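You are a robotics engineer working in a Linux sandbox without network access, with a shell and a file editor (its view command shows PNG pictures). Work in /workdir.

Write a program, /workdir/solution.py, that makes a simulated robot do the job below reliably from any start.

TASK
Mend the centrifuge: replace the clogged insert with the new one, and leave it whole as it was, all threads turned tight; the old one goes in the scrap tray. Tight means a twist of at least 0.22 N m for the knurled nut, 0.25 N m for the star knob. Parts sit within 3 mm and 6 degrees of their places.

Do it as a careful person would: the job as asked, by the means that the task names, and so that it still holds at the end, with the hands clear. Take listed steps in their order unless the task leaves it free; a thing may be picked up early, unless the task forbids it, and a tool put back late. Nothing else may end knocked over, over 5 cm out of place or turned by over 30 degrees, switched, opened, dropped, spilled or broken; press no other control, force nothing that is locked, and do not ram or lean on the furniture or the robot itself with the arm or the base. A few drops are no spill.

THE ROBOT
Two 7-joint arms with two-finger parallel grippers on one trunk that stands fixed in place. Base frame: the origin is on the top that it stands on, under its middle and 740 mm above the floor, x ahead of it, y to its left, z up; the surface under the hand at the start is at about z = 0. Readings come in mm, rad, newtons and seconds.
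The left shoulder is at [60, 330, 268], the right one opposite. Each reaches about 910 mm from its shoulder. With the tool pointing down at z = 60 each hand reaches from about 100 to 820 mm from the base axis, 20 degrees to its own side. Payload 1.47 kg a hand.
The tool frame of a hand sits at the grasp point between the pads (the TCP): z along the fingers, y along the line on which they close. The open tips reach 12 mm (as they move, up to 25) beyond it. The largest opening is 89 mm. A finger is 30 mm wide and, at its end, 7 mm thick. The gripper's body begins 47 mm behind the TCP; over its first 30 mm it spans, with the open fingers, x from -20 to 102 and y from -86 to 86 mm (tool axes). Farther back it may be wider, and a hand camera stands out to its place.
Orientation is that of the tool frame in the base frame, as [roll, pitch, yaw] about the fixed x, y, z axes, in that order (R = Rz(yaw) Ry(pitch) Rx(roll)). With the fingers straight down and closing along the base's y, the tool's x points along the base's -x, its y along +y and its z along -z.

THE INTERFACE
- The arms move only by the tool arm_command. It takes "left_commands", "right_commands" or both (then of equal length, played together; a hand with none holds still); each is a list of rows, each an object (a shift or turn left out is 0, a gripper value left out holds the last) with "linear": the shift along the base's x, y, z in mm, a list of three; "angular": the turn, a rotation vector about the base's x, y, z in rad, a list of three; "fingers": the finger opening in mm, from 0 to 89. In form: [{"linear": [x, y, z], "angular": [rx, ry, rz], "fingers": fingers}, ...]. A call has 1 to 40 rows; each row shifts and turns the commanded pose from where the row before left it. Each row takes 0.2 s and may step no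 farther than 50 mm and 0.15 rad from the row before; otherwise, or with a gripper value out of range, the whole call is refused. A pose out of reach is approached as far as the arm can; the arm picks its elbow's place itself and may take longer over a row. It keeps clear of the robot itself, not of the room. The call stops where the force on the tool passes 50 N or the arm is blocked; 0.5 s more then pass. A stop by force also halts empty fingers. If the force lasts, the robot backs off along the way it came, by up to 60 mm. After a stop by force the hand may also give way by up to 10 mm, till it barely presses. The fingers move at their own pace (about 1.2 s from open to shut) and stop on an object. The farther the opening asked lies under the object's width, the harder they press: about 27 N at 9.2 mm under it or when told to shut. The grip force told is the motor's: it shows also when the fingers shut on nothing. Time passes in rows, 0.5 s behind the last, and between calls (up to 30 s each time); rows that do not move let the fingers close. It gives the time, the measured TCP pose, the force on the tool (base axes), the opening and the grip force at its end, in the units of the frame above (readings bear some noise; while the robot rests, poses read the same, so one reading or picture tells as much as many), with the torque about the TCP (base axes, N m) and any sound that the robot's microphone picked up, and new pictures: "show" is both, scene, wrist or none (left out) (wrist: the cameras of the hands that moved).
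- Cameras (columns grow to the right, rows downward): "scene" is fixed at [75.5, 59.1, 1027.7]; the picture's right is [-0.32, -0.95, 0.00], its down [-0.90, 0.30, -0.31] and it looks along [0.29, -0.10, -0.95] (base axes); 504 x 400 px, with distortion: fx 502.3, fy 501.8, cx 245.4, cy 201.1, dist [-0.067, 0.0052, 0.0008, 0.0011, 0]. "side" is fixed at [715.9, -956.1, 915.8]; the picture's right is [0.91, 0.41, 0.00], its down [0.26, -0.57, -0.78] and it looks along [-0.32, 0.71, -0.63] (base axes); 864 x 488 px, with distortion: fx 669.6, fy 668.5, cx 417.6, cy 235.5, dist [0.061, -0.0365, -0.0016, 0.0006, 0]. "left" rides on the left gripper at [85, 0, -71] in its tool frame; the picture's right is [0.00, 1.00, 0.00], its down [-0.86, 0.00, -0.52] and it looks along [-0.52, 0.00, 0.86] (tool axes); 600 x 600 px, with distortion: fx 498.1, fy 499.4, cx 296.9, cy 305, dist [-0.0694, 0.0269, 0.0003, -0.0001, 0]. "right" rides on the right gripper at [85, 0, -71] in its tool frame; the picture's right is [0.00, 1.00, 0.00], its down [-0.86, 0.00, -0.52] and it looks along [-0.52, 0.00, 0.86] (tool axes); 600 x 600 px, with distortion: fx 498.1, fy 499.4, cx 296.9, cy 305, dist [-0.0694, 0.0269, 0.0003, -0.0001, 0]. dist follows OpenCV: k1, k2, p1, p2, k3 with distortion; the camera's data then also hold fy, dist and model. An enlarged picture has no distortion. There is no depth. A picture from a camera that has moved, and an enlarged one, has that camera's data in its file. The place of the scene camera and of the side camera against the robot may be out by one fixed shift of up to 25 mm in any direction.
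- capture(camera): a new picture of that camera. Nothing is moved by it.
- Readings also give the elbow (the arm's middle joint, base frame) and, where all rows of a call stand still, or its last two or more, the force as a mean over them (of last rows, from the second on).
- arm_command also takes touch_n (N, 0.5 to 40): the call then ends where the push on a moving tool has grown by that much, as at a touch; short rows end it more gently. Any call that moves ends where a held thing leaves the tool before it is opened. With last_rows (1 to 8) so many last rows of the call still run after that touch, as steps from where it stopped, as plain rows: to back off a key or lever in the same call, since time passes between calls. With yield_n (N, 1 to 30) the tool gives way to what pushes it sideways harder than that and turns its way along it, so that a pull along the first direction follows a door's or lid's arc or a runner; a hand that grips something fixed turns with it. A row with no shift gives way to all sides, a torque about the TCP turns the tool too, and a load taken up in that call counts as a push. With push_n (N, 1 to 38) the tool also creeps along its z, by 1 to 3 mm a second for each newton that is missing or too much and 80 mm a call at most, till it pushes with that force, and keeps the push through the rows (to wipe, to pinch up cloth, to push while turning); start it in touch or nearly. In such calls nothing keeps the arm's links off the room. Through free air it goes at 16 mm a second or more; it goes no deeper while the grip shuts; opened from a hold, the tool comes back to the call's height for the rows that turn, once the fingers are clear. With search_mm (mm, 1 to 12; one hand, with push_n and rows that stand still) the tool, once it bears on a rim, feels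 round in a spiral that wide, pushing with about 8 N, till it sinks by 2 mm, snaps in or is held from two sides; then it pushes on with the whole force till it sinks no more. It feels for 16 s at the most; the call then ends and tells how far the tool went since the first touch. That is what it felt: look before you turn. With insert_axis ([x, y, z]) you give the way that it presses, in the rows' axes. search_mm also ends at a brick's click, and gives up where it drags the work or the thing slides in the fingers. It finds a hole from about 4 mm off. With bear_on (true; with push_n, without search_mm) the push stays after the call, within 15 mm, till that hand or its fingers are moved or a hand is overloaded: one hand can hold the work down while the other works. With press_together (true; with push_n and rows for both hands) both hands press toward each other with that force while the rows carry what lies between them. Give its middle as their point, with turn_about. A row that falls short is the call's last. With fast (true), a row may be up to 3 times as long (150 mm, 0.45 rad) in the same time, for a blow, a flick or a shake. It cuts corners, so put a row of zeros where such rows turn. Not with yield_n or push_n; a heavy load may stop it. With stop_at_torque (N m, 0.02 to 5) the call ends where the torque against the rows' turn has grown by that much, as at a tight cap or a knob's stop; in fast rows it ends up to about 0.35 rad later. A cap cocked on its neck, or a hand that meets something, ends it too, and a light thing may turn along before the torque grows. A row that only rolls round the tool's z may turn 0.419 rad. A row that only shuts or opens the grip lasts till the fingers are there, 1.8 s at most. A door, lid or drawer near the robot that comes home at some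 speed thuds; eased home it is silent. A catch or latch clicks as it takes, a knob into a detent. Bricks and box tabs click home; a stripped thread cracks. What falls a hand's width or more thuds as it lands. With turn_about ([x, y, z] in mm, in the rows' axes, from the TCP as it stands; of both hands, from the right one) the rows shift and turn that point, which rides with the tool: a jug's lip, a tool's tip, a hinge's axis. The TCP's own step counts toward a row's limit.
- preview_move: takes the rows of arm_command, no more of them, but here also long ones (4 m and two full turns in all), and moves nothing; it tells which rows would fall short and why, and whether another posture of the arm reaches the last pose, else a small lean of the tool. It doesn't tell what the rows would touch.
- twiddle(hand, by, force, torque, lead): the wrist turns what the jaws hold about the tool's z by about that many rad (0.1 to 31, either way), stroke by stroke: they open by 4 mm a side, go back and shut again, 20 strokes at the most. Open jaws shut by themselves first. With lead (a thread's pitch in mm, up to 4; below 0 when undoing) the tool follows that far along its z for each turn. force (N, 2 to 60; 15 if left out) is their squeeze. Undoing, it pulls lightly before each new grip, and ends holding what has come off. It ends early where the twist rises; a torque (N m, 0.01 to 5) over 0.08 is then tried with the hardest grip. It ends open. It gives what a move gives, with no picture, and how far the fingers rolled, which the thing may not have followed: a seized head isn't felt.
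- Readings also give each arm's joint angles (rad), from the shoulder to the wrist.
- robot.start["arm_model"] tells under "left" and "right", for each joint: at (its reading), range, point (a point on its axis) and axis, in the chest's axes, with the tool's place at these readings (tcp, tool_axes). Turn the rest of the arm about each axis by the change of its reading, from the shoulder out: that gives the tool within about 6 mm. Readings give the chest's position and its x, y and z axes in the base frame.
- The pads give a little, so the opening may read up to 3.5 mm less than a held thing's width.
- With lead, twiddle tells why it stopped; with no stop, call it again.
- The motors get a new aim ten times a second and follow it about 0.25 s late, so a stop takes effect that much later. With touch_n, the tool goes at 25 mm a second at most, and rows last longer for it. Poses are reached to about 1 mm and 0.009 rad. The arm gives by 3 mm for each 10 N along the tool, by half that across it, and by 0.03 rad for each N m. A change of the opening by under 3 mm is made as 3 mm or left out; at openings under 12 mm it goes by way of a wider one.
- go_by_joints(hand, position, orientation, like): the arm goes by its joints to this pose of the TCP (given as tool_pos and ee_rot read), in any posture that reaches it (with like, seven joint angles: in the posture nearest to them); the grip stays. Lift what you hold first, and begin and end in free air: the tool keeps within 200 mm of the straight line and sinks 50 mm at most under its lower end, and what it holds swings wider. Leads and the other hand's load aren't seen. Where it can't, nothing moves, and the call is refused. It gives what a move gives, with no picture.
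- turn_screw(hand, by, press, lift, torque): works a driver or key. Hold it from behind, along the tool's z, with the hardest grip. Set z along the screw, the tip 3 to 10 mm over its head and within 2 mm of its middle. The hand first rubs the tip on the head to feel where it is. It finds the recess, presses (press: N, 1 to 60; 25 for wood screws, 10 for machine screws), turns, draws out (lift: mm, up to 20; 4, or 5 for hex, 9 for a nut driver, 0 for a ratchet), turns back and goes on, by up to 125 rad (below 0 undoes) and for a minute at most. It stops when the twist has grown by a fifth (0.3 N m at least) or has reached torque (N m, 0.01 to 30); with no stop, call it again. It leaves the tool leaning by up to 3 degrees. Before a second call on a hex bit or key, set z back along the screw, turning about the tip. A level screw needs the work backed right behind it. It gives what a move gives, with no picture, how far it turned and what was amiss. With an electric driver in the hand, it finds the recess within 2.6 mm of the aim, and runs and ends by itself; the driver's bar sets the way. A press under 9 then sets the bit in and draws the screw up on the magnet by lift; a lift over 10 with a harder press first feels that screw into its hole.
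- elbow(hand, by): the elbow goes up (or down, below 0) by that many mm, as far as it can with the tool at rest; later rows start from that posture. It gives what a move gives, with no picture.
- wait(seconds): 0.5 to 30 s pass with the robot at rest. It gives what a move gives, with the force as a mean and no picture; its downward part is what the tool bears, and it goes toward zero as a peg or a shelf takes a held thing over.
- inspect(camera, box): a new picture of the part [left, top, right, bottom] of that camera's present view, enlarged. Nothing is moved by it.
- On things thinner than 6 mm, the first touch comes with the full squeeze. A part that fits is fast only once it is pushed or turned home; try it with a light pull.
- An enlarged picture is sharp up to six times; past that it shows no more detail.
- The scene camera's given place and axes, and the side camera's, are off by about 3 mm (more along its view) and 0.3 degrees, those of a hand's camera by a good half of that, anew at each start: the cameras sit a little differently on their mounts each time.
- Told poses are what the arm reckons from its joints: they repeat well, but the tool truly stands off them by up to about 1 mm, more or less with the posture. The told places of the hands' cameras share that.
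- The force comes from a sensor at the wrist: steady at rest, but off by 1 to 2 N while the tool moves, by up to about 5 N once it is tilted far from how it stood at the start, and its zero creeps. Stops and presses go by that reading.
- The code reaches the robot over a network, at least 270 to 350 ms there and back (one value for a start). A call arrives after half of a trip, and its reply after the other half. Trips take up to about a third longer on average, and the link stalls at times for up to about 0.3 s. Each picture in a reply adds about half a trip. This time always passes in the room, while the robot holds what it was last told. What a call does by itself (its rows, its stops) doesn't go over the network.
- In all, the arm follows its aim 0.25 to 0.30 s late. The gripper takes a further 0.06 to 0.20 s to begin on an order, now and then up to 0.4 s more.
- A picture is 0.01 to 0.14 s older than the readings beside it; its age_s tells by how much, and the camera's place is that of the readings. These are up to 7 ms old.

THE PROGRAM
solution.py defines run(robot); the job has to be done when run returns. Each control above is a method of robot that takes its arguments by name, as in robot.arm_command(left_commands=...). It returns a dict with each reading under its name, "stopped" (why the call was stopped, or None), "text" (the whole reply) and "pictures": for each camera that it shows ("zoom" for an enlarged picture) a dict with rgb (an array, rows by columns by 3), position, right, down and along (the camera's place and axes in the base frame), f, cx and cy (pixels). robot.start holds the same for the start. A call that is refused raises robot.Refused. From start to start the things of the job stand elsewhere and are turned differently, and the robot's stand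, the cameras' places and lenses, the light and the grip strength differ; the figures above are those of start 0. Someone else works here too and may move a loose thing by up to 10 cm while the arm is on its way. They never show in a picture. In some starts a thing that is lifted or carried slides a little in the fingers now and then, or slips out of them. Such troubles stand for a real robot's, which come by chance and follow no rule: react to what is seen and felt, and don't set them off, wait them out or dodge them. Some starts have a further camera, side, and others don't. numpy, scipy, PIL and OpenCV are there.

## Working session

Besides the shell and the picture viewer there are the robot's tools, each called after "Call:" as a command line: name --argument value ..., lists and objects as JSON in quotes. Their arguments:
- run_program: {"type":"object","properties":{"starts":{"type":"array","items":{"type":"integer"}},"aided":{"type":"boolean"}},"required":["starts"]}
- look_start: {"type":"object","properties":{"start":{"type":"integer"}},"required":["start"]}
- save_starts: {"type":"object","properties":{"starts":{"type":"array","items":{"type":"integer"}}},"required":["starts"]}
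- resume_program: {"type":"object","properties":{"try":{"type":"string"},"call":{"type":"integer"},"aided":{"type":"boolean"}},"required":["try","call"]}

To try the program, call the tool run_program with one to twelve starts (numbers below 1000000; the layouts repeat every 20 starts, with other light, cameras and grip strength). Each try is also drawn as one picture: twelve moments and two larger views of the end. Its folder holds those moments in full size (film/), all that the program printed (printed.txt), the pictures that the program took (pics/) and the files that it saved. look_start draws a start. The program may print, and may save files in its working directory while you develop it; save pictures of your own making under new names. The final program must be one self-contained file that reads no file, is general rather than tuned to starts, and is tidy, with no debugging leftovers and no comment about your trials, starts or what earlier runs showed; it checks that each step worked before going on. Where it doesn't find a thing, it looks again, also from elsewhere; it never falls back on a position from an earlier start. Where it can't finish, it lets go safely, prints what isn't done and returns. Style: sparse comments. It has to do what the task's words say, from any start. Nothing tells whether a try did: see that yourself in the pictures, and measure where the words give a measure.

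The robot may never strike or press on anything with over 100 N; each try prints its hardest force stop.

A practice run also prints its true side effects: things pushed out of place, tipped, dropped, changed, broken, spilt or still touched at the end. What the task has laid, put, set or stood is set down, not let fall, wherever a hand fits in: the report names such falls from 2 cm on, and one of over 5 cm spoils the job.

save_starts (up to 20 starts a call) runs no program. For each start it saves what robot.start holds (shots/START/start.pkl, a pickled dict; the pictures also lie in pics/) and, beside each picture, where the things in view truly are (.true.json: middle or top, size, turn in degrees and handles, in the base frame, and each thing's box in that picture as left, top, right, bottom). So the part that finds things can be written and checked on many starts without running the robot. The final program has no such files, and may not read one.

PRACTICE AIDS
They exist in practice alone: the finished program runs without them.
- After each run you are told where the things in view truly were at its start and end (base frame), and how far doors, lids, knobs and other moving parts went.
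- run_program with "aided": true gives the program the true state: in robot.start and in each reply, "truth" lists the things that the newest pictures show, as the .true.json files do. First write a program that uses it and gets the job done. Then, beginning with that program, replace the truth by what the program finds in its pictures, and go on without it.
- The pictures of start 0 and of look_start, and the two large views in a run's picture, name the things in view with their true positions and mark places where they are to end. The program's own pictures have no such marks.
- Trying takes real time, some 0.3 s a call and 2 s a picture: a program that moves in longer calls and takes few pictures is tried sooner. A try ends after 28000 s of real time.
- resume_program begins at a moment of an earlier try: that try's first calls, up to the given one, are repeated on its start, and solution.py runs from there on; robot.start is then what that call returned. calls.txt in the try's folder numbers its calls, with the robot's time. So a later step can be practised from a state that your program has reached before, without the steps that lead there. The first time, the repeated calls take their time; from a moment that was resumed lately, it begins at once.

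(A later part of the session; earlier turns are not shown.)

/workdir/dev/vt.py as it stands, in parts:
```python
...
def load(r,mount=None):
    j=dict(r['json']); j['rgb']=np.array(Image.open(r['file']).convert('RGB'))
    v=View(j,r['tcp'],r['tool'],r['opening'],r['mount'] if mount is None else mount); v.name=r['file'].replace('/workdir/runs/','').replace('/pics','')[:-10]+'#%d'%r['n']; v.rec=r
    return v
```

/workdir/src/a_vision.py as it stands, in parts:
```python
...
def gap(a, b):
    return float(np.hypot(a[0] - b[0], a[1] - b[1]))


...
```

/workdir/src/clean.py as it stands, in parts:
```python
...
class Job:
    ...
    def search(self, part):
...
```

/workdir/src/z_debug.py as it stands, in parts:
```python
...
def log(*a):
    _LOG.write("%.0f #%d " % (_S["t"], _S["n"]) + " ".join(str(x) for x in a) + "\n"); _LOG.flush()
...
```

```bash
cd /workdir; cat > dev/puton.py <<'E'
import sys,re,glob,collections
S=collections.defaultdict(list)
for f in sorted(sum([glob.glob(f'/workdir/runs/{a}_start*/log.txt') for a in sys.argv[1:]],[])):
    cur=None
    for l in open(f):
        m=re.search(r'> put_on (.*)',l)
        if m: cur=m[1].strip(); z=[]; F=0
        if cur:
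            m=re.search(r'send<feel<put_on \d+ \[.*?, .*?, (.*?)\].*F \[(.*?), (.*?),.*',l)
            if m and 'stopped' in l: z.append(round(float(m[1])))
            m=re.search(r'F \[(.*?), (.*?),',l)
            if m: F=max(F,(float(m[1])**2+float(m[2])**2)**.5)
            if re.search(r'[<!] put_on',l): S[cur].append((f.split('/')[-2][4:].replace('start',''),len(z),round(F),sorted(set(z[:-1]))[::-1][:3])); cur=None
for k,v in S.items(): print(k,' '.join('%s:%d/%dN%s'%(a,b,c,d or '') for a,b,c,d in v[:40]))
E
python3 dev/puton.py 016; for s in 27 28 29; do grep "roll<screw_down\|roll<roll" runs/016_start$s/log.txt | grep -A3 stopped | cut -c1-100 | awk '{print $1,$5,$8,$10,$11,$16}' | tr '\n' ';'; echo; done; grep -h -c "is_threaded = False" runs/016*/log.txt | tr '\n' ' '
```

```text
new insert 27:1/1N 28:5/2N[168, 167] 29:1/1N 31:1/1N 32:1/1N 33:1/2N 34:1/0N 35:1/1N 36:1/1N 37:1/1N 38:1/2N 39:1/1N
separator cone 27:1/3N 28:6/5N[167, 166, 164] 29:1/1N 31:1/1N 32:1/1N 33:1/2N 34:9/11N[161, 160, 158] 34:16/2N[207, 206, 205] 34:16/2N[206, 205, 204] 34:16/4N[206, 205, 204] 34:16/2N[206, 205, 204] 34:16/1N[206, 205, 204] 34:16/3N[206, 205, 204] 34:16/2N[205, 204, 203] 35:4/7N[151] 36:6/11N[151, 131] 37:1/4N 38:5/3N[164, 163] 39:2/8N[133]
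rotor cover 27:1/1N 28:1/1N 29:1/1N 31:1/1N 32:1/1N 33:1/0N 35:1/1N 36:0/1N 36:1/1N 37:1/1N 38:1/1N 39:1/1N
knurled nut 27:1/1N 28:1/1N 29:1/1N 31:1/1N 32:1/2N 33:1/1N 35:1/1N 36:1/1N 38:1/2N 39:0/1N 39:1/1N
thrust collar 27:5/2N[209, 208] 28:6/1N[210, 209] 29:6/1N[210, 209, 208] 31:5/1N[210, 209, 208] 32:5/1N[210, 209] 33:5/1N[210, 209] 35:5/2N[210, 208] 36:5/1N[210, 209, 208] 38:1/1N 39:1/1N
outer cover 27:1/1N 28:1/0N 29:1/0N 31:1/1N 32:1/1N 33:1/0N 35:1/1N 36:1/1N 38:1/1N 39:1/1N
star knob 27:1/1N 28:1/1N 29:1/0N 31:1/1N 32:1/1N 33:1/1N 35:1/4N 36:16/1N[224] 36:1/1N 38:1/1N 39:1/1N
765 38 150.1] -63 F -0.2;768 4 150.1] -149 F 0.01;771 40 150.2] -148 F -0.14;774 1 150.1] -150 F 0.01;778 4 150.2] -92 F 0.38;917 11 203.3] -122 F 0.02;--     ;1020 31 196.6] -94 F -0.27;1023 3 196.3] -153 F 0.02;1028 40 196.2] -152 F -0.32;1034 4 196.2] -141 F 0.72;
832 38 151.5] -39 F -0.12;836 5 152.1] -141 F -0.01;839 40 151.9] -138 F -0.17;842 1 151.8] -149 F -0.01;845 4 151.9] -93 F 0.27;993 11 206.2] -128 F 0.0;--     ;1087 38 196.6] 53 F -0.05;1091 8 196.7] -118 F 0.0;1095 40 196.5] -116 F -0.12;1101 4 196.3] -105 F 0.76;
810 38 150.7] -59 F -0.28;813 4 150.6] -150 F -0.01;817 40 150.6] -148 F -0.26;820 1 150.5] -150 F -0.01;823 4 150.7] -91 F 0.42;956 11 203.6] -122 F -0.02;--     ;1068 31 196.9] -95 F 0.06;1071 3 196.8] -155 F -0.02;1076 40 196.8] -154 F -0.33;1083 4 196.7] -142 F 0.82;
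2 2 2 2 2 2 2 2 2 2 2 2 
```

```bash
cd /workdir/dev; cat > t10.py <<'E'
from vt import *
import collections
S=collections.defaultdict(list)
for run in sorted(glob.glob('/workdir/runs/016*')):
    d=pickle.load(open(run+'/dump.pkl','rb')); ax=d['axis']
    for r in d['views']:
        for caller,who,shape,f0,a0,f1,a1,s in r['fits']:
            if caller in('take_off','install') and gap(f1,ax)<6: S[shape,caller,who].append(np.r_[((f1-ax)*[1,1,0])@r['tool'][:,:2],((r['tcp']-ax)*[1,1,0])@r['tool'][:,:2]])
    tr=[t for r in d['views'] for k,t in r['truth'].items() if 'outer' in k][0]
    S['axis','',''].append(np.r_[(ax-tr['centre'])[:2],0,0])
for k in sorted(S):
    a=np.array(S[k]); print(k,len(a),a.mean(0).round(1),a.std(0).round(1))
E
python3 t10.py; L=../runs/016_start31/log.txt; n=$(grep -n "> put_on thrust" $L | head -1 | cut -d: -f1); sed -n "$n,$((n+24))p" $L | cut -c1-105
```

```text
('BOWL', 'install', 'sight') 11 [0.2 0.1 0.3 0. ] [0.5 0.3 0.7 0.3]
('BOWL', 'take_off', 'sight') 13 [-0.3 -0.1 -0.1  0.2] [0.4 0.3 0.5 0.4]
('COLLAR', 'install', 'sight') 10 [-0.4 -0.2 -0.1 -0.3] [0.3 0.4 0.5 0.7]
('COLLAR', 'take_off', 'sight') 12 [-0.5 -0.1  0.1  0.2] [0.3 0.2 0.4 0.3]
('CONE', 'install', 'sight') 11 [-1.  -0.1  1.  -0.1] [0.7 0.6 1.4 0.9]
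('CONE', 'take_off', 'sight') 12 [-0.6  0.1  4.8  0.1] [0.7 0.6 0.3 0.3]
('CONE', 'take_off', 'sight_load') 12 [-1.2  0.   4.2 -0. ] [0.8 0.8 0.9 0.6]
('COVER', 'install', 'sight') 10 [-0.2 -0.2 -0.3 -0.2] [0.3 0.2 0.7 0.5]
('COVER', 'take_off', 'sight') 12 [-0.1 -0.   0.1  0.1] [0.3 0.1 0.5 0.3]
('INSERT', 'install', 'sight') 12 [-0.6  0.1  2.  -0.1] [0.6 0.7 0.8 0.5]
('INSERT', 'take_off', 'sight') 12 [-0.5  0.   2.3 -0.1] [0.7 0.6 0.4 0.4]
('INSERT', 'take_off', 'sight_load') 12 [-0.6  0.   2.1 -0.1] [0.4 0.7 0.7 0.4]
('KNOB', 'install', 'sight') 10 [0.  0.2 0.  0.2] [1.  0.6 0.2 0.5]
('KNOB', 'take_off', 'sight') 12 [ 0.3 -0.  -0.2  0.1] [0.4 0.3 0.3 0.4]
('NUT', 'install', 'sight') 10 [ 0.4  0.1 -0.   0.1] [0.7 0.6 0.5 0.2]
('NUT', 'take_off', 'sight') 12 [ 0.6 -0.   0.1  0. ] [0.4 0.2 0.3 0.3]
('axis', '', '') 12 [ 0.1 -0.1  0.   0. ] [0.6 0.4 0.  0. ]
872 #361 > put_on thrust collar
876 #363   r send<follow<travel 12 [370.5, -99.6, 231.1] q7 2 F [0.1, 0.8, -0.6] Tz 0.0 w 28.8 27.6  
876 #363 < travel right 0.0 70.0 None = -143.4
876 #364    sight_load COLLAR P([369.47, -99.55, 204.17] y-30 l0 s0.87) d [-1.31, -0.17, -0.63]
876 #364       truth thrust collar err [-0.5, -0.5, -0.7]
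878 #365   r send<follow<go 2 [370.7, -98.9, 227.2] q7 2 F [0.4, 0.6, -0.4] Tz 0.0 w 28.8 28.3  
882 #366   r send<feel<put_on 40 [370.8, -99.1, 208.0] q7 2 F [-0.2, 0.0, 0.1] Tz 0.0 w 28.8 28.1 stopped
883 #367   r send<follow<go 2 [370.8, -98.9, 211.1] q7 2 F [-0.1, 0.6, -0.3] Tz 0.0 w 28.8 27.7  
884 #368   r send<follow<go 2 [372.7, -99.9, 211.4] q7 2 F [0.0, 0.5, -0.3] Tz 0.0 w 28.8 28.0  
886 #369   r send<feel<put_on 37 [373.0, -99.3, 209.8] q7 2 F [-0.5, 0.0, 0.1] Tz 0.0 w 28.8 27.7 stopped
888 #370   r send<follow<go 2 [372.3, -100.2, 212.7] q7 2 F [0.2, 0.8, -0.3] Tz 0.0 w 28.8 27.6  
889 #371   r send<follow<go 2 [371.5, -97.9, 213.4] q7 2 F [0.1, 0.6, -0.5] Tz 0.0 w 28.8 27.8  
891 #372   r send<feel<put_on 39 [371.9, -98.2, 209.0] q7 2 F [-0.3, 0.0, 0.0] Tz 0.0 w 28.8 27.6 stopped
893 #373   r send<follow<go 2 [371.8, -98.2, 212.3] q7 2 F [0.1, 0.6, -0.6] Tz 0.0 w 28.8 27.4  
894 #374   r send<follow<go 2 [370.2, -97.9, 212.8] q7 2 F [0.2, 0.3, -0.6] Tz 0.0 w 28.8 27.6  
896 #375   r send<feel<put_on 38 [370.7, -98.2, 208.8] q7 2 F [-0.3, -0.7, 0.0] Tz 0.0 w 28.3 27.7 stoppe
897 #376   r send<follow<go 2 [370.5, -98.1, 211.7] q7 2 F [0.3, 0.4, -0.7] Tz 0.0 w 28.3 27.9  
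899 #377   r send<follow<go 2 [369.9, -98.7, 211.6] q7 2 F [0.4, 0.4, -0.7] Tz 0.0 w 28.3 28.3  
907 #378   r send<feel<put_on 38 [370.2, -99.4, 161.1] q7 1 F [0.1, 0.4, -0.2] Tz 0.01 w 28.3 27.7 stoppe
907 #378 < put_on = True
909 #379   r send<fingers<release 1 [370.2, -99.3, 161.0] q7 1 F [0.3, 0.6, 0.0] Tz 0.0 w 54.9 0.0  
909 #380    sight COLLAR P([369.6, -99.42, 134.84] y-30 l0 s0.68) d [-0.44, 0.06, -0.16]
909 #380       truth thrust collar err [-0.4, 0.6, -0.1]
912 #381   r send<follow<go 4 [369.8, -99.7, 230.3] q7 2 F [0.1, 0.5, 0.2] Tz 0.0 w 54.9 0.1  
912 #381 > install outer cover
```

```bash
cd /workdir; for s in 36 35 39; do L=runs/016_start$s/log.txt; n=$(grep -n "> put_on separator" $L | head -1 | cut -d: -f1); m=$(grep -n "< put_on" $L | sed -n 2p | cut -d: -f1); sed -n "$((n+3)),$((m+3))p" $L | cut -c1-102 | sed 's/send<//; s/q7 -[0-9]* //; s/Tz.*w//'; echo; done
```

```text
567 #259    sight_load CONE P([373.87, 146.81, 205.22] y-31 l1 s0.92) d [2.51, -3.69, 0.66]
567 #259       truth separator cone err [0.8, -0.2, 1.2]
569 #260   r follow<go 2 [372.1, 148.9, 239.8] q7 75 F [-0.9, -0.4, 0.9]  29.6 27.9  
579 #261   r feel<put_on 40 [371.3, 149.4, 163.5] q7 65 F [-1.3, -2.2, 4.6]  29.6 27.7 
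581 #262   r feel<put_on 20 [371.4, 149.1, 151.4] q7 63 F [-0.9, -0.9, 1.8]  29.6 27.8 
583 #263   r follow<go 2 [371.7, 149.0, 153.6] q7 64 F [-1.3, -3.0, 0.1]  29.6 27.4  
584 #264   r follow<go 2 [371.9, 148.9, 153.8] q7 63 F [-2.7, -3.9, 0.5]  29.6 27.9  
585 #265   r follow<go 2 [372.1, 148.9, 153.6] q7 63 F [-4.4, -5.3, 2.2]  29.6 27.7  
587 #266   r feel<put_on 15 [372.5, 148.7, 151.3] q7 63 F [-3.9, -4.6, 2.7]  29.6 27.6 s
589 #267   r follow<go 2 [372.3, 148.6, 152.4] q7 64 F [-2.9, -3.7, -0.3]  29.6 28.3  
590 #268   r follow<go 2 [372.3, 148.8, 152.5] q7 64 F [-4.3, -7.6, 0.7]  29.6 27.4  
591 #269   r follow<go 2 [372.3, 148.9, 152.4] q7 64 F [-5.0, -10.0, 1.6]  29.6 27.7  
593 #270   r feel<put_on 14 [372.4, 148.7, 151.1] q7 64 F [-1.4, -1.5, 1.5]  29.6 28.5 
594 #271   r follow<go 2 [372.5, 148.8, 154.3] q7 64 F [-1.1, -0.4, 0.7]  29.6 27.5  
595 #272   r follow<go 2 [371.7, 149.2, 153.4] q7 65 F [0.0, -2.9, 0.6]  29.6 28.1  
597 #273   r follow<go 2 [371.4, 149.1, 155.0] q7 65 F [0.5, -3.5, 0.1]  29.6 27.7  
599 #274   r feel<put_on 16 [371.5, 148.9, 150.8] q7 64 F [0.9, -2.0, 0.5]  29.6 28.0 st
600 #275   r follow<go 2 [371.5, 149.2, 153.7] q7 65 F [1.6, -3.6, 0.5]  29.6 27.8  
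601 #276   r follow<go 2 [371.4, 149.2, 153.9] q7 65 F [3.0, -3.1, 0.3]  29.6 27.9  
602 #277   r follow<go 2 [371.2, 149.0, 154.2] q7 65 F [4.1, -2.4, -0.1]  29.6 27.7  
606 #278   r feel<put_on 15 [371.4, 148.7, 130.8] q7 62 F [0.1, -1.1, 0.7]  29.6 27.7 st
606 #279    sight_load CONE P([367.64, 156.21, 90.1] y-31 l1 s0.66) d [-3.24, 5.93, -0.79]
606 #279       truth separator cone err [-2.4, 6.4, 0.1]
608 #280   r follow<go 2 [371.3, 148.8, 134.2] q7 62 F [-0.6, -0.6, 1.1]  29.6 28.0  
609 #281   r follow<go 2 [371.1, 148.2, 134.1] q7 62 F [-0.1, 0.3, 0.7]  29.6 28.2  
611 #282   r feel<put_on 9 [371.2, 148.6, 125.5] q7 61 F [-1.1, -0.6, 1.6]  29.6 27.6 s
611 #282 < put_on = True
613 #283   r fingers<release 1 [371.2, 148.6, 125.5] q7 61 F [-1.0, -0.3, 1.2]  55.1 0.
613 #284    sight CONE P([370.82, 150.42, 85.58] y-31 l0 s0.63) d [-0.35, 0.79, 0.58]
613 #284       truth separator cone err [0.8, 0.4, 0.6]

572 #258    sight_load CONE P([369.3, -2.21, 205.24] y-30 l0 s0.92) d [1.3, -3.88, 0.26]
572 #258       truth separator cone err [-1.8, 0.8, 0.2]
574 #259   r follow<go 2 [369.6, 0.2, 240.3] q7 67 F [0.5, 0.3, -0.1]  29.1 27.9  
583 #260   r feel<put_on 40 [370.1, 0.1, 163.0] q7 47 F [1.0, -1.0, 0.9]  29.1 27.8  
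586 #261   r feel<put_on 21 [370.4, -0.2, 150.8] q7 45 F [0.1, -1.0, 0.5]  29.1 27.4 sto
588 #262   r follow<go 2 [370.1, 0.1, 153.7] q7 45 F [0.9, -2.4, -0.7]  29.1 28.0  
589 #263   r follow<go 2 [370.4, 0.2, 153.7] q7 45 F [-0.3, -2.7, -0.1]  29.1 28.2  
591 #264   r feel<put_on 15 [370.4, -0.1, 150.8] q7 45 F [0.1, -0.7, 0.6]  29.1 27.7 sto
592 #265   r follow<go 2 [370.7, -0.1, 153.7] q7 45 F [-0.8, -2.2, -1.0]  29.1 28.2  
593 #266   r follow<go 2 [370.6, 0.0, 153.8] q7 45 F [-0.8, -4.2, -0.1]  29.1 27.6  
595 #267   r follow<go 2 [370.6, 0.1, 153.6] q7 45 F [-1.6, -6.4, 0.7]  29.1 27.9  
596 #268   r feel<put_on 15 [370.7, -0.0, 151.1] q7 45 F [0.1, -0.6, -0.2]  29.1 27.7 st
598 #269   r follow<go 2 [370.4, -0.1, 153.7] q7 45 F [-0.1, 0.0, -0.5]  29.1 27.9  
599 #270   r follow<go 2 [369.9, -0.1, 153.6] q7 45 F [2.3, -2.5, -0.7]  29.1 28.1  
600 #271   r follow<go 2 [370.0, 0.1, 153.6] q7 46 F [1.8, -5.7, 0.1]  29.1 27.7  
604 #272   r feel<put_on 15 [370.2, -0.4, 125.6] q7 41 F [0.5, -0.2, 0.2]  29.1 28.0 sto
604 #272 < put_on = True
606 #273   r fingers<release 1 [370.2, -0.4, 125.6] q7 41 F [0.3, 0.5, 0.0]  55.2 0.1  
606 #274    sight CONE P([368.56, 1.75, 85.15] y-30 l0 s0.64) d [-0.47, 1.71, 0.15]
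606 #274       truth separator cone err [-1.4, 0.7, 0.1]

560 #253    sight_load CONE P([321.42, 99.71, 201.5] y-30 l0 s0.89) d [4.12, -3.58, -2.97]
560 #253       truth separator cone err [-0.6, 0.7, 0.5]
562 #254   r follow<go 2 [319.3, 100.4, 243.9] q7 65 F [1.1, -0.6, -0.4]  29.7 27.8  
571 #255   r feel<put_on 40 [319.9, 100.0, 167.7] q7 56 F [1.1, -1.9, 1.3]  29.7 28.3  
575 #256   r feel<put_on 21 [320.6, 99.0, 133.0] q7 52 F [4.2, -0.9, 0.1]  29.7 28.1 sto
575 #257    sight_load CONE P([315.04, 106.32, 87.6] y-30 l0 s0.59) d [-4.77, 5.71, -1.79]
575 #257       truth separator cone err [-5.0, 6.4, -1.4]
577 #258   r follow<go 2 [320.7, 99.0, 135.7] q7 52 F [5.2, -1.4, -1.6]  29.7 28.1  
578 #259   r follow<go 2 [320.9, 99.3, 135.7] q7 53 F [4.3, -5.4, 0.0]  29.7 27.8  
580 #260   r follow<go 2 [320.9, 99.4, 135.7] q7 53 F [4.9, -6.7, 0.2]  29.7 27.6  
582 #261   r feel<put_on 7 [320.3, 99.2, 131.4] q7 52 F [2.9, -1.1, -1.9]  29.7 27.9 sto
582 #261 < put_on = True
583 #262   r fingers<release 1 [320.4, 99.1, 132.6] q7 53 F [0.9, -0.6, 0.0]  55.2 0.1  
583 #263    sight CONE P([319.93, 99.94, 85.23] y-31 l0 s0.65) d [-0.62, 0.59, 0.23]
583 #263       truth separator cone err [-0.1, -0.1, 0.2]
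```

```bash
cd /workdir; wc -l src/*.py; cat src/a_vision.py
```

```text
   409 src/a_vision.py
   213 src/b_arm.py
   247 src/c_table.py
  1372 src/clean.py
   503 src/d_job.py
    87 src/z_debug.py
    16 src/z_exp.py
  2847 total
"""Strips the oil centrifuge, swaps its clogged insert for the new one and builds it up again."""
import copy
from contextlib import suppress
from dataclasses import dataclass, replace
from itertools import product

import cv2
import numpy as np
from scipy.ndimage import maximum_filter1d
from scipy.spatial.transform import Rotation

UP = np.array([0.0, 0.0, 1.0])
SPINDLE_TIP, NUT_SEAT, COVER_SEAT, KNOB_SEAT, PITCH, TRAY_FLOOR = 185.0, 122.0, 28.0, 169.0, 1.5, 4.0


def unit(v):
    return v / np.maximum(np.linalg.norm(v, axis=-1, keepdims=True), 1e-9)


def at(xy, z):
    return np.array([xy[0], xy[1], z], float)


def gap(a, b):
    return float(np.hypot(a[0] - b[0], a[1] - b[1]))


def spin(degrees):
    return Rotation.from_euler("z", degrees, degrees=True).as_matrix()


def finger_reach(opening):
    """How far the fingertips stand beyond the TCP."""
    return np.sqrt(55.0 ** 2 - (35.465 - (89 - opening) / 2) ** 2) - 30.04


# ---------------------------------------------------------------- shapes

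class Lathe:
    """A turned part, given by its section: (radius, height) corners, anticlockwise."""
    turns = (0,)

    def __init__(self, corners, chamfer=0.5):
        corners = np.array(corners, float)
        section, self.creases = [], []
        for last, here, following in zip(np.roll(corners, 1, axis=0), corners, np.roll(corners, -1, axis=0)):
            a, b = unit(here - last), unit(following - here)
            if a[0] * b[1] - a[1] * b[0] > 0 and a @ b < 0.5 and here[0] > 1:
                self.creases.append(len(section))
                section += [here - chamfer * a, here + chamfer * b]
            else:
                section.append(here)
        self.section = np.array(section)
        self.sides = np.roll(self.section, -1, axis=0) - self.section
        self.normals = unit(self.sides[:, ::-1] * [1, -1])
        self.radius, self.height = corners.max(axis=0)
        grid = np.zeros((int(self.height * 4) + 12, int(self.radius * 4) + 12), np.uint8)
        cv2.fillPoly(grid, [np.int32(np.round(self.section * 4)) + [0, 4]], 1)
        self.grid = cv2.erode(grid, np.ones((4, 4), np.uint8))

    def hides(self, points, eye):
        steps = np.arange(1.0, 2 * self.radius + self.height, 1.0)[:, None]
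        way = points[:, None] + steps * unit(eye - points)[:, None]
        row = np.clip(way[..., 2] * 4 + 5, 0, self.grid.shape[0] - 1).astype(int)
        col = np.clip(np.hypot(way[..., 0], way[..., 1]) * 4 + 1, 0, self.grid.shape[1] - 1).astype(int)
        return self.grid[row, col].any(axis=1)

    def edges(self, eye, step):
        """Point, tangent and weight, a row for each, along the outline and the creases seen from eye."""
        far, bearing = max(np.hypot(eye[0], eye[1]), 1e-6), np.arctan2(eye[1], eye[0])
        rows = []

        def ring(r, z, normals, keep, weight):
            a = np.linspace(0, 2 * np.pi, int(2 * np.pi * r / step) + 6, endpoint=False)
            a = a[keep(*[n[0] * (far * np.cos(a) - r) + n[1] * (eye[2] - z) > 0 for n in normals])] + bearing
            one = np.ones(len(a))
            rows.append(np.c_[r * np.cos(a), r * np.sin(a), z * one, -np.sin(a), np.cos(a), 0 * one, weight * one])

        for i, (r, z) in enumerate(self.section):
            before, after, side = self.normals[i - 1], self.normals[i], self.sides[i]
            if before[0] * after[1] - before[1] * after[0] > 0 and r > 1:
                ring(r, z, (before, after), np.not_equal, 1.0)
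            if 0.5 <= before @ after < 0.6 and i not in self.creases and i - 1 not in self.creases:
                ring(r, z, (before, after), np.logical_and, 0.4)
            if i in self.creases:
                ring(*(self.section[i] + side / 2), (before, self.normals[(i + 1) % len(self.normals)]),
                     np.logical_and, 0.4)
            level = (after[0] * r + after[1] * (z - eye[2])) / (after[0] * far) if after[0] > 0.05 else 2
            for a in (bearing + np.arccos(level), bearing - np.arccos(level)) if abs(level) < 1 else ():
                plane = np.array([[np.cos(a), np.sin(a), 0], UP])
                start, run = [r, z] @ plane, side @ plane
                count = int(np.linalg.norm(np.cross(run, unit(eye - start))) / step + 0.5)
                share = (np.arange(count)[:, None] + 0.5) / max(count, 1)
                rows.append(np.c_[start + share * run, np.tile(unit(run), (count, 1)), np.ones(count)])
        rows = np.vstack(rows)
        return rows[~self.hides(rows[:, :3], eye)]


class Star(Lathe):
    """The knob: six chamfered lobes on a hub."""
    turns = range(-30, 30, 10)

    def __init__(self):
        super().__init__([(5, 0), (14.5, 0), (14.5, 9), (22, 9), (22, 22), (0, 22), (0, 16), (5, 16)])
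        self.radius = 24.5
        self.profile = [(-1.0, 9.1), (0, 10.1), (0, 20.3), (-1.7, 21.9)]

    def edges(self, eye, step):
        a = np.linspace(0, 2 * np.pi, 6 * int(28 / step + 1), endpoint=False)
        rim = (22.1 + 2.4 * np.cos(6 * a))[:, None] * np.c_[np.cos(a), np.sin(a), 0 * a]
        along = unit(np.roll(rim, -1, axis=0) - np.roll(rim, 1, axis=0))
        out = np.cross(along, UP)
        rings = [rim + inset * out + z * UP for inset, z in self.profile]
        faces = [-UP, out - UP, out, out + UP, UP]

        def facing(k, ring):
            return (faces[k] * (eye - ring)).sum(axis=1) > 0

        rows = super().edges(eye, step)
        rows = [rows[np.hypot(rows[:, 0], rows[:, 1]) < 15]]
        for k, ring in enumerate(rings):
            rows.append(np.c_[ring, along, np.ones(len(a))][facing(k, ring) != facing(k + 1, ring)])
        for k in (0, 2):
            ring = (rings[k] + rings[k + 1]) / 2
            rows.append(np.c_[ring, along, np.full(len(a), 0.15)][facing(k, ring) & facing(k + 2, ring)])
        return np.vstack(rows)


class Box:
    def __init__(self, length, width, height, wall):
        self.half, self.height, self.wall = np.array([length, width]) / 2, height, wall
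        self.radius = np.hypot(*self.half)
        self.turns = range(0, 90 if length == width else 180, 5)

    def edges(self, eye, step):
        rows = []
        for k in range(4):
            turn, out, half = spin(90 * k), self.half[k % 2], self.half[1 - k % 2]
            s = np.arange(-half + step, half - step / 2, 2 * step)
            one = np.ones(len(s))
            for x, z in ((out, 0 if eye @ turn[:, 0] > out else self.height), (out - self.wall, self.height)):
                rows.append(np.c_[np.c_[x * one, s, z * one] @ turn.T, one[:, None] * turn[:, 1], one])
        return np.vstack(rows)


KNOB = Star()
COVER = Lathe([(46, 0), (48, 0), (48, 111.5), (47.2, 114.3), (44.8, 118), (40.5, 122), (23, 124), (21, 126),
               (21, 141), (6.5, 141), (6.5, 120), (38, 117), (46, 105)])
COLLAR = Lathe([(7, 0), (14.5, 0), (14.5, 12.2), (7, 12.2)])
NUT = Lathe([(11.1, 0), (18.7, 0), (18.7, 13), (11.1, 13)])
BOWL = Lathe([(34.5, 0), (36.5, 0), (36.5, 62.3), (35.5, 65.3), (32.5, 69.8), (28, 73), (20, 75), (18, 77),
              (18, 84), (11.3, 84), (11.3, 70), (28, 69), (34, 60)])
CONE = Lathe([(28, 0), (30, 0), (30, 1.6), (15, 11.6), (15, 22), (12.2, 22), (12.2, 11)], 0.3)
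INSERT = Lathe([(11.5, 0), (32, 0), (32, 40.2), (30, 40.2), (30, 3), (14.45, 3), (14.45, 54), (11.5, 54)])
TRAY, PLATE = Box(150, 150, 30, 2), Box(158, 122, 6, 0)


# ---------------------------------------------------------------- pictures

@dataclass
class Pose:
    foot: np.ndarray
    axes: np.ndarray
    support: float = 0.0

    @property
    def lean(self):
        return float(np.degrees(np.arccos(np.clip(self.axes[2, 2], -1, 1))))

    @property
    def yaw(self):
        return float(np.degrees(np.arctan2(self.axes[1, 0], self.axes[0, 0])))

    def place(self, points):
        return self.foot + points @ self.axes.T

    def own(self, points):
        return (points - self.foot) @ self.axes


def upright(foot, yaw=0.0):
    return Pose(np.array(foot, float), spin(yaw))


class View:
    """A picture of a hand camera. mount is the camera's shift from its told place, in tool axes."""
    BINS = 12

    def __init__(self, picture, tcp, tool, opening, mount):
        self.rgb = np.asarray(picture["rgb"])
        self.size = np.array(self.rgb.shape[1::-1])
        u, _, v = np.linalg.svd(np.array([picture[k] for k in ("right", "down", "along")], float))
        self.axes = u @ v
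        self.told = np.array(picture["position"], float)
        self.focal = np.array([picture["f"], picture.get("fy", picture["f"])], float)
        self.centre = np.array([picture["cx"], picture["cy"]], float)
        self.dist = np.array(picture.get("dist", np.zeros(5)), float)
        self.tcp, self.tool, self.opening, self.mount = tcp, tool, opening, mount
        self.smooth = cv2.GaussianBlur(np.sqrt(self.rgb.astype(np.float32) / 255), (0, 0), 0.8)
        self.covered = self.finger_mask()
        logs = np.log(cv2.GaussianBlur(self.rgb.astype(np.float32), (0, 0), 1.5) + 8)
        self.warmth, self.green = logs[..., 0] - logs[..., 2], logs[..., 1] - (logs[..., 0] + logs[..., 2]) / 2
        self.oriented = []

    @property
    def eye(self):
        return self.told + self.tool @ self.mount

    def project(self, points):
        local = (points - self.eye) @ self.axes.T
        depth = np.maximum(local[..., 2], 1e-3)
        x, y = np.clip(local[..., 0] / depth, -1.5, 1.5), np.clip(local[..., 1] / depth, -1.5, 1.5)
        k1, k2, p1, p2, _ = self.dist
        r2 = x * x + y * y
        scale = 1 + r2 * (k1 + k2 * r2)
        bent = np.stack([x * scale + 2 * p1 * x * y + p2 * (r2 + 2 * x * x),
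                         y * scale + 2 * p2 * x * y + p1 * (r2 + 2 * y * y)], axis=-1)
        return bent * self.focal + self.centre

    def on_level(self, pixels, z):
        matrix = np.array([[self.focal[0], 0, self.centre[0]], [0, self.focal[1], self.centre[1]], [0, 0, 1]])
        flat = cv2.undistortPoints(np.array(pixels, float).reshape(-1, 1, 2), matrix, self.dist).reshape(-1, 2)
        rays = np.c_[flat, np.ones(len(flat))] @ self.axes
        return self.eye + rays * ((z - self.eye[2]) / np.minimum(rays[:, 2:], -0.05))

    def outline_mask(self, points, grow=0):
        mask = np.zeros(self.rgb.shape[:2], np.uint8)
        hull = cv2.convexHull(np.int32(np.round(self.project(points))))
        cv2.fillConvexPoly(mask, hull, 1)
        if grow:
            cv2.polylines(mask, [hull], True, 1, 2 * grow)
        return mask > 0

    def without(self, shape, pose):
        """The same view with a thing in the foreground blanked out."""
        other = copy.copy(self)
        other.covered = self.covered | self.outline_mask(self.edges_of(shape, pose, 6)[0], 4)
        return other

    def finger_mask(self):
        mask = np.zeros(self.rgb.shape[:2], bool)
        inner, tip = self.opening / 2, finger_reach(self.opening)
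        for width, end in ((7, tip), (13, tip - 12), (40, tip - 42)):
            for side in (1, -1):
                corners = np.array([(x, side * y, z) for x in (-15, 15) for y in (inner, inner + width)
                                    for z in (end, -45)])
                mask |= self.outline_mask(self.tcp + corners @ self.tool.T, 2)
        return mask

    def lookup(self, points, border=3):
        """Pixel rows and columns of points, and which of them are in sight."""
        pixels = self.project(points)
        inside = ((pixels > border) & (pixels < self.size - 1 - border)).all(axis=-1)
        col, row = np.moveaxis(np.clip(pixels + 0.5, 0, self.size - 1).astype(np.int32), -1, 0)
        return row, col, inside & ~self.covered[row, col]

    def edge_maps(self):
        """Edge strength, 0 to 1, for each direction of the edge's normal."""
        if not self.oriented:
            gx, gy = [cv2.Sobel(self.smooth, cv2.CV_32F, *d, scale=1 / 8) for d in ((1, 0), (0, 1))]
            xx, xy, yy = [cv2.GaussianBlur((a * b).mean(axis=2), (0, 0), 1.0) for a, b in ((gx, gx), (gx, gy), (gy, gy))]
            maps = []
            for a in np.arange(self.BINS) * np.pi / self.BINS:
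                c, s = np.cos(a), np.sin(a)
                across = np.sqrt(np.maximum(xx * c * c + 2 * xy * c * s + yy * s * s, 0))
                along = np.sqrt(np.maximum(xx * s * s - 2 * xy * c * s + yy * c * c, 0))
                strength = np.maximum(across - 1.5 * along, 0) ** 2
                maps.append(np.float32(strength / (strength + 0.006 ** 2)))
            self.oriented.append(np.array(maps))
        return self.oriented[0]

    def bins(self, normals):
        return np.int32(np.round(np.arctan2(normals[:, 1], normals[:, 0]) * self.BINS / np.pi)) % self.BINS

    def edges_of(self, shape, pose, spacing):
        """A shape's edge points, about spacing pixels apart, their normals in the picture and weights."""
        eye = pose.own(self.eye)
        step = spacing * np.linalg.norm(eye - shape.height / 2 * UP) / self.focal[0]
        rows = shape.edges(eye, max(step, 0.7))
        points = pose.place(rows[:, :3])
        run = unit(self.project(points + 0.1 * rows[:, 3:6] @ pose.axes.T) - self.project(points))
        return points, run[:, ::-1] * [1, -1], rows[:, 6]

    def nearest_edges(self, pixels, normals, span):
        """Distance along each normal to the best edge within span pixels, and that edge's strength."""
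        offsets = np.arange(-span - 1, span + 1.01, 0.5)
        line = pixels[:, None] + offsets[:, None] * normals[:, None]
        tangents = (normals[:, ::-1] * [1, -1])[:, None]
        profile = sum(cv2.remap(self.smooth, np.float32(line + t * tangents), None, cv2.INTER_CUBIC,
                                borderMode=cv2.BORDER_REPLICATE) for t in (-2, -1, 0, 1, 2)) / 5
        slope = np.sqrt(((profile[:, 2:] - profile[:, :-2]) ** 2).mean(axis=2))
        left, middle, right = slope[:, :-2], slope[:, 1:-1], slope[:, 2:]
        offsets = offsets[2:-2]
        peaks = np.sqrt(middle) * ((middle >= left) & (middle >= right)) * np.exp(-(offsets / span) ** 2)
        best = np.arange(len(pixels)), peaks.argmax(axis=1)
        bend = np.minimum(left[best] - 2 * middle[best] + right[best], -1e-9)
        strength = (middle[best] * (peaks[best] > 0)) ** 2
        fine = np.clip(0.25 * (left[best] - right[best]) / bend, -0.25, 0.25)
        return offsets[best[1]] + fine, strength / (strength + 0.006 ** 2)


def support(view, shape, pose):
    """How well a shape's edges show in the picture, 0 to 1, and the share of them that is in sight."""
    points, normals, _ = view.edges_of(shape, pose, 4)
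    row, col, seen = view.lookup(points, 5)
    if seen.sum() < 8:
        return 0.0, 0.0
    slack = min(0.4 * view.focal[0] / np.linalg.norm(points.mean(axis=0) - view.eye), 3)
    row, col, normals = row[seen], col[seen], normals[seen]
    shown = [view.edge_maps()[view.bins(normals), row + dy, col + dx]
             for dx, dy in (np.int32(np.round(k * slack * normals)).T for k in (-1, 0, 1))]
    return float(np.max(shown, axis=0).mean()), float(seen.mean())


def sweep(view, shape, pose, reach, count=1, plane=np.eye(3)[:2]):
    """The best places for a shape that is shifted in a plane by up to reach; the best comes first."""
    maps = view.edge_maps()
    pixel = np.linalg.norm(pose.place(shape.height / 2 * UP) - view.eye) / view.focal[0]
    step, tile = 2.0 * pixel, min(reach, 50 * pixel) + 1e-3
    s = np.arange(-tile, tile, step)
    shifts = np.array([(x, y) for x in s for y in s]) @ plane
    rings = np.ceil(reach / tile / 2 - 0.5)
    tiles = 2 * tile * np.arange(-rings, rings + 1)
    found = []
    for corner in np.array([(x, y) for x in tiles for y in tiles]) @ plane:
        base = replace(pose, foot=pose.foot + corner)
        astray = np.abs(view.project(base.place(shape.height / 2 * UP)) - view.centre).max()
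        if np.linalg.norm(corner) > reach + tile or astray > 0.6 * view.size[0]:
            continue
        points, normals, _ = view.edges_of(shape, base, max(4.0, shape.radius / pixel / 6))
        row, col, seen = view.lookup(points + shifts[:, None])
        score = np.where(seen, maps[view.bins(normals), row, col], 0.15).mean(axis=1)
        score[np.linalg.norm(shifts + corner, axis=1) > reach + step] = 0
        for _ in range(min(count, 3)):
            i = score.argmax()
            found.append(Pose(base.foot + shifts[i], pose.axes, float(score[i])))
            score[np.linalg.norm(shifts - shifts[i], axis=1) < 5 * step] = 0
    return sorted(found, key=lambda f: -f.support)[:count]


def residuals(view, shape, pose, span):
    """Edge misses in pixels, their weights, and their change with a shift and a turn of the shape."""
    points, normals, weights = view.edges_of(shape, pose, 4)
    seen = view.lookup(points)[2]
    points, normals, weights = points[seen], normals[seen], weights[seen]
    if not len(points):
        return np.zeros(0), np.zeros(0), np.zeros((0, 6))
    pixels = view.project(points)
    miss, strength = view.nearest_edges(pixels, normals, span)
    shift = np.stack([((view.project(points + 0.1 * e) - pixels) * normals).sum(axis=1) / 0.1 for e in np.eye(3)], 1)
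    turn = np.cross(points - pose.place(shape.height / 2 * UP), shift)
    return miss, weights * strength / (1 + (miss / (0.4 * span)) ** 2), np.c_[shift, turn]


def solve(miss, weight, change, damping):
    return np.linalg.solve(change.T @ (change * weight[:, None]) + np.diag(damping), change.T @ (weight * miss))


def refine(views, shape, pose, free="xy", spans=(8, 6, 4, 4, 3, 3, 3)):
    """Fits a shape to the edges in the views. free: shifts x, y, z and turns a, b, c about those axes."""
    columns = ["xyzabc".index(k) for k in free]
    for span in spans:
        miss, weight, change = map(np.concatenate, zip(*[residuals(v, shape, pose, span) for v in views]))
        move = np.zeros(6)
        move[columns] = solve(miss, weight, change[:, columns], np.array([1, 1, 1, 400, 400, 400])[columns])
        middle = pose.place(shape.height / 2 * UP) + move[:3]
        axes = Rotation.from_rotvec(move[3:]).as_matrix() @ pose.axes
        pose = Pose(middle - axes[:, 2] * shape.height / 2, axes)
    marks = np.array([support(v, shape, pose) for v in views])
    share = marks[:, 1].sum()
    return replace(pose, support=float(marks.prod(axis=1).sum() / max(share, 0.6)))


def calibrate(views, knob):
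    """Finds the camera's mount, the centrifuge's axis and the knob's angle from views all round it."""
    mount, foot, yaw = views[0].mount, knob.foot.copy(), knob.yaw
    for span in (12, 8, 6, 4, 4, 3, 3, 3):
        fits = []
        for view in views:
            knob = upright(foot, yaw)
            for shown, shape, pose in ((view, KNOB, knob), (view.without(KNOB, knob), COVER, upright(at(foot, COVER_SEAT)))):
                miss, weight, change = residuals(shown, shape, pose, span)
                fits.append((miss, weight, np.c_[-change[:, :3] @ view.tool, change[:, :2], change[:, 5]]))
        move = solve(*map(np.concatenate, zip(*fits)), [2, 2, 2, 1, 1, 400])
        mount += move[:3]
        foot[:2] += move[3:5]
        yaw += np.degrees(move[5])
    return refine(views, KNOB, upright(foot, yaw), "c", (3,))


def match(views, shape, pose, reach, free="xy", plane=np.eye(3)[:2], count=3):
    """The best fit of a shape within reach of a pose; the first view leads."""
    guesses = [guess for turn in shape.turns
               for guess in sweep(views[0], shape, replace(pose, axes=pose.axes @ spin(turn)), reach, count, plane)]
    guesses = sorted(guesses, key=lambda guess: -guess.support)[:count]
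    free += "c" if len(shape.turns) > 1 else ""
    return max([refine(views, shape, guess, free) for guess in guesses] or [replace(pose, support=0.0)],
               key=lambda fit: fit.support)


def match_held(view, shape, pose, grip):
    """The fit of a held part, which may have slid along the pads or swung about the height grip."""
    plane, pivot = view.tool.T[[0, 2]], pose.place(grip * UP)
    fits = [refine([view], shape, pose, "xyz"), match([view], shape, pose, 16, "xyz", plane, 4)]
    for swing in (-48, -36, -24, -12, 0, 12, 24, 36, 48) if max(fit.support for fit in fits) < 0.8 else ():
        turn = Rotation.from_rotvec(np.radians(swing) * view.tool[:, 1]).as_matrix()
        fit = match([view], shape, Pose(pivot + turn @ (pose.foot - pivot), turn @ pose.axes), 8, "xyzab", plane, 1)
        fits.append(replace(fit, support=fit.support - 0.1))
    return max(fits, key=lambda fit: fit.support - 0.01 * np.linalg.norm(fit.place(grip * UP) - pivot))
```

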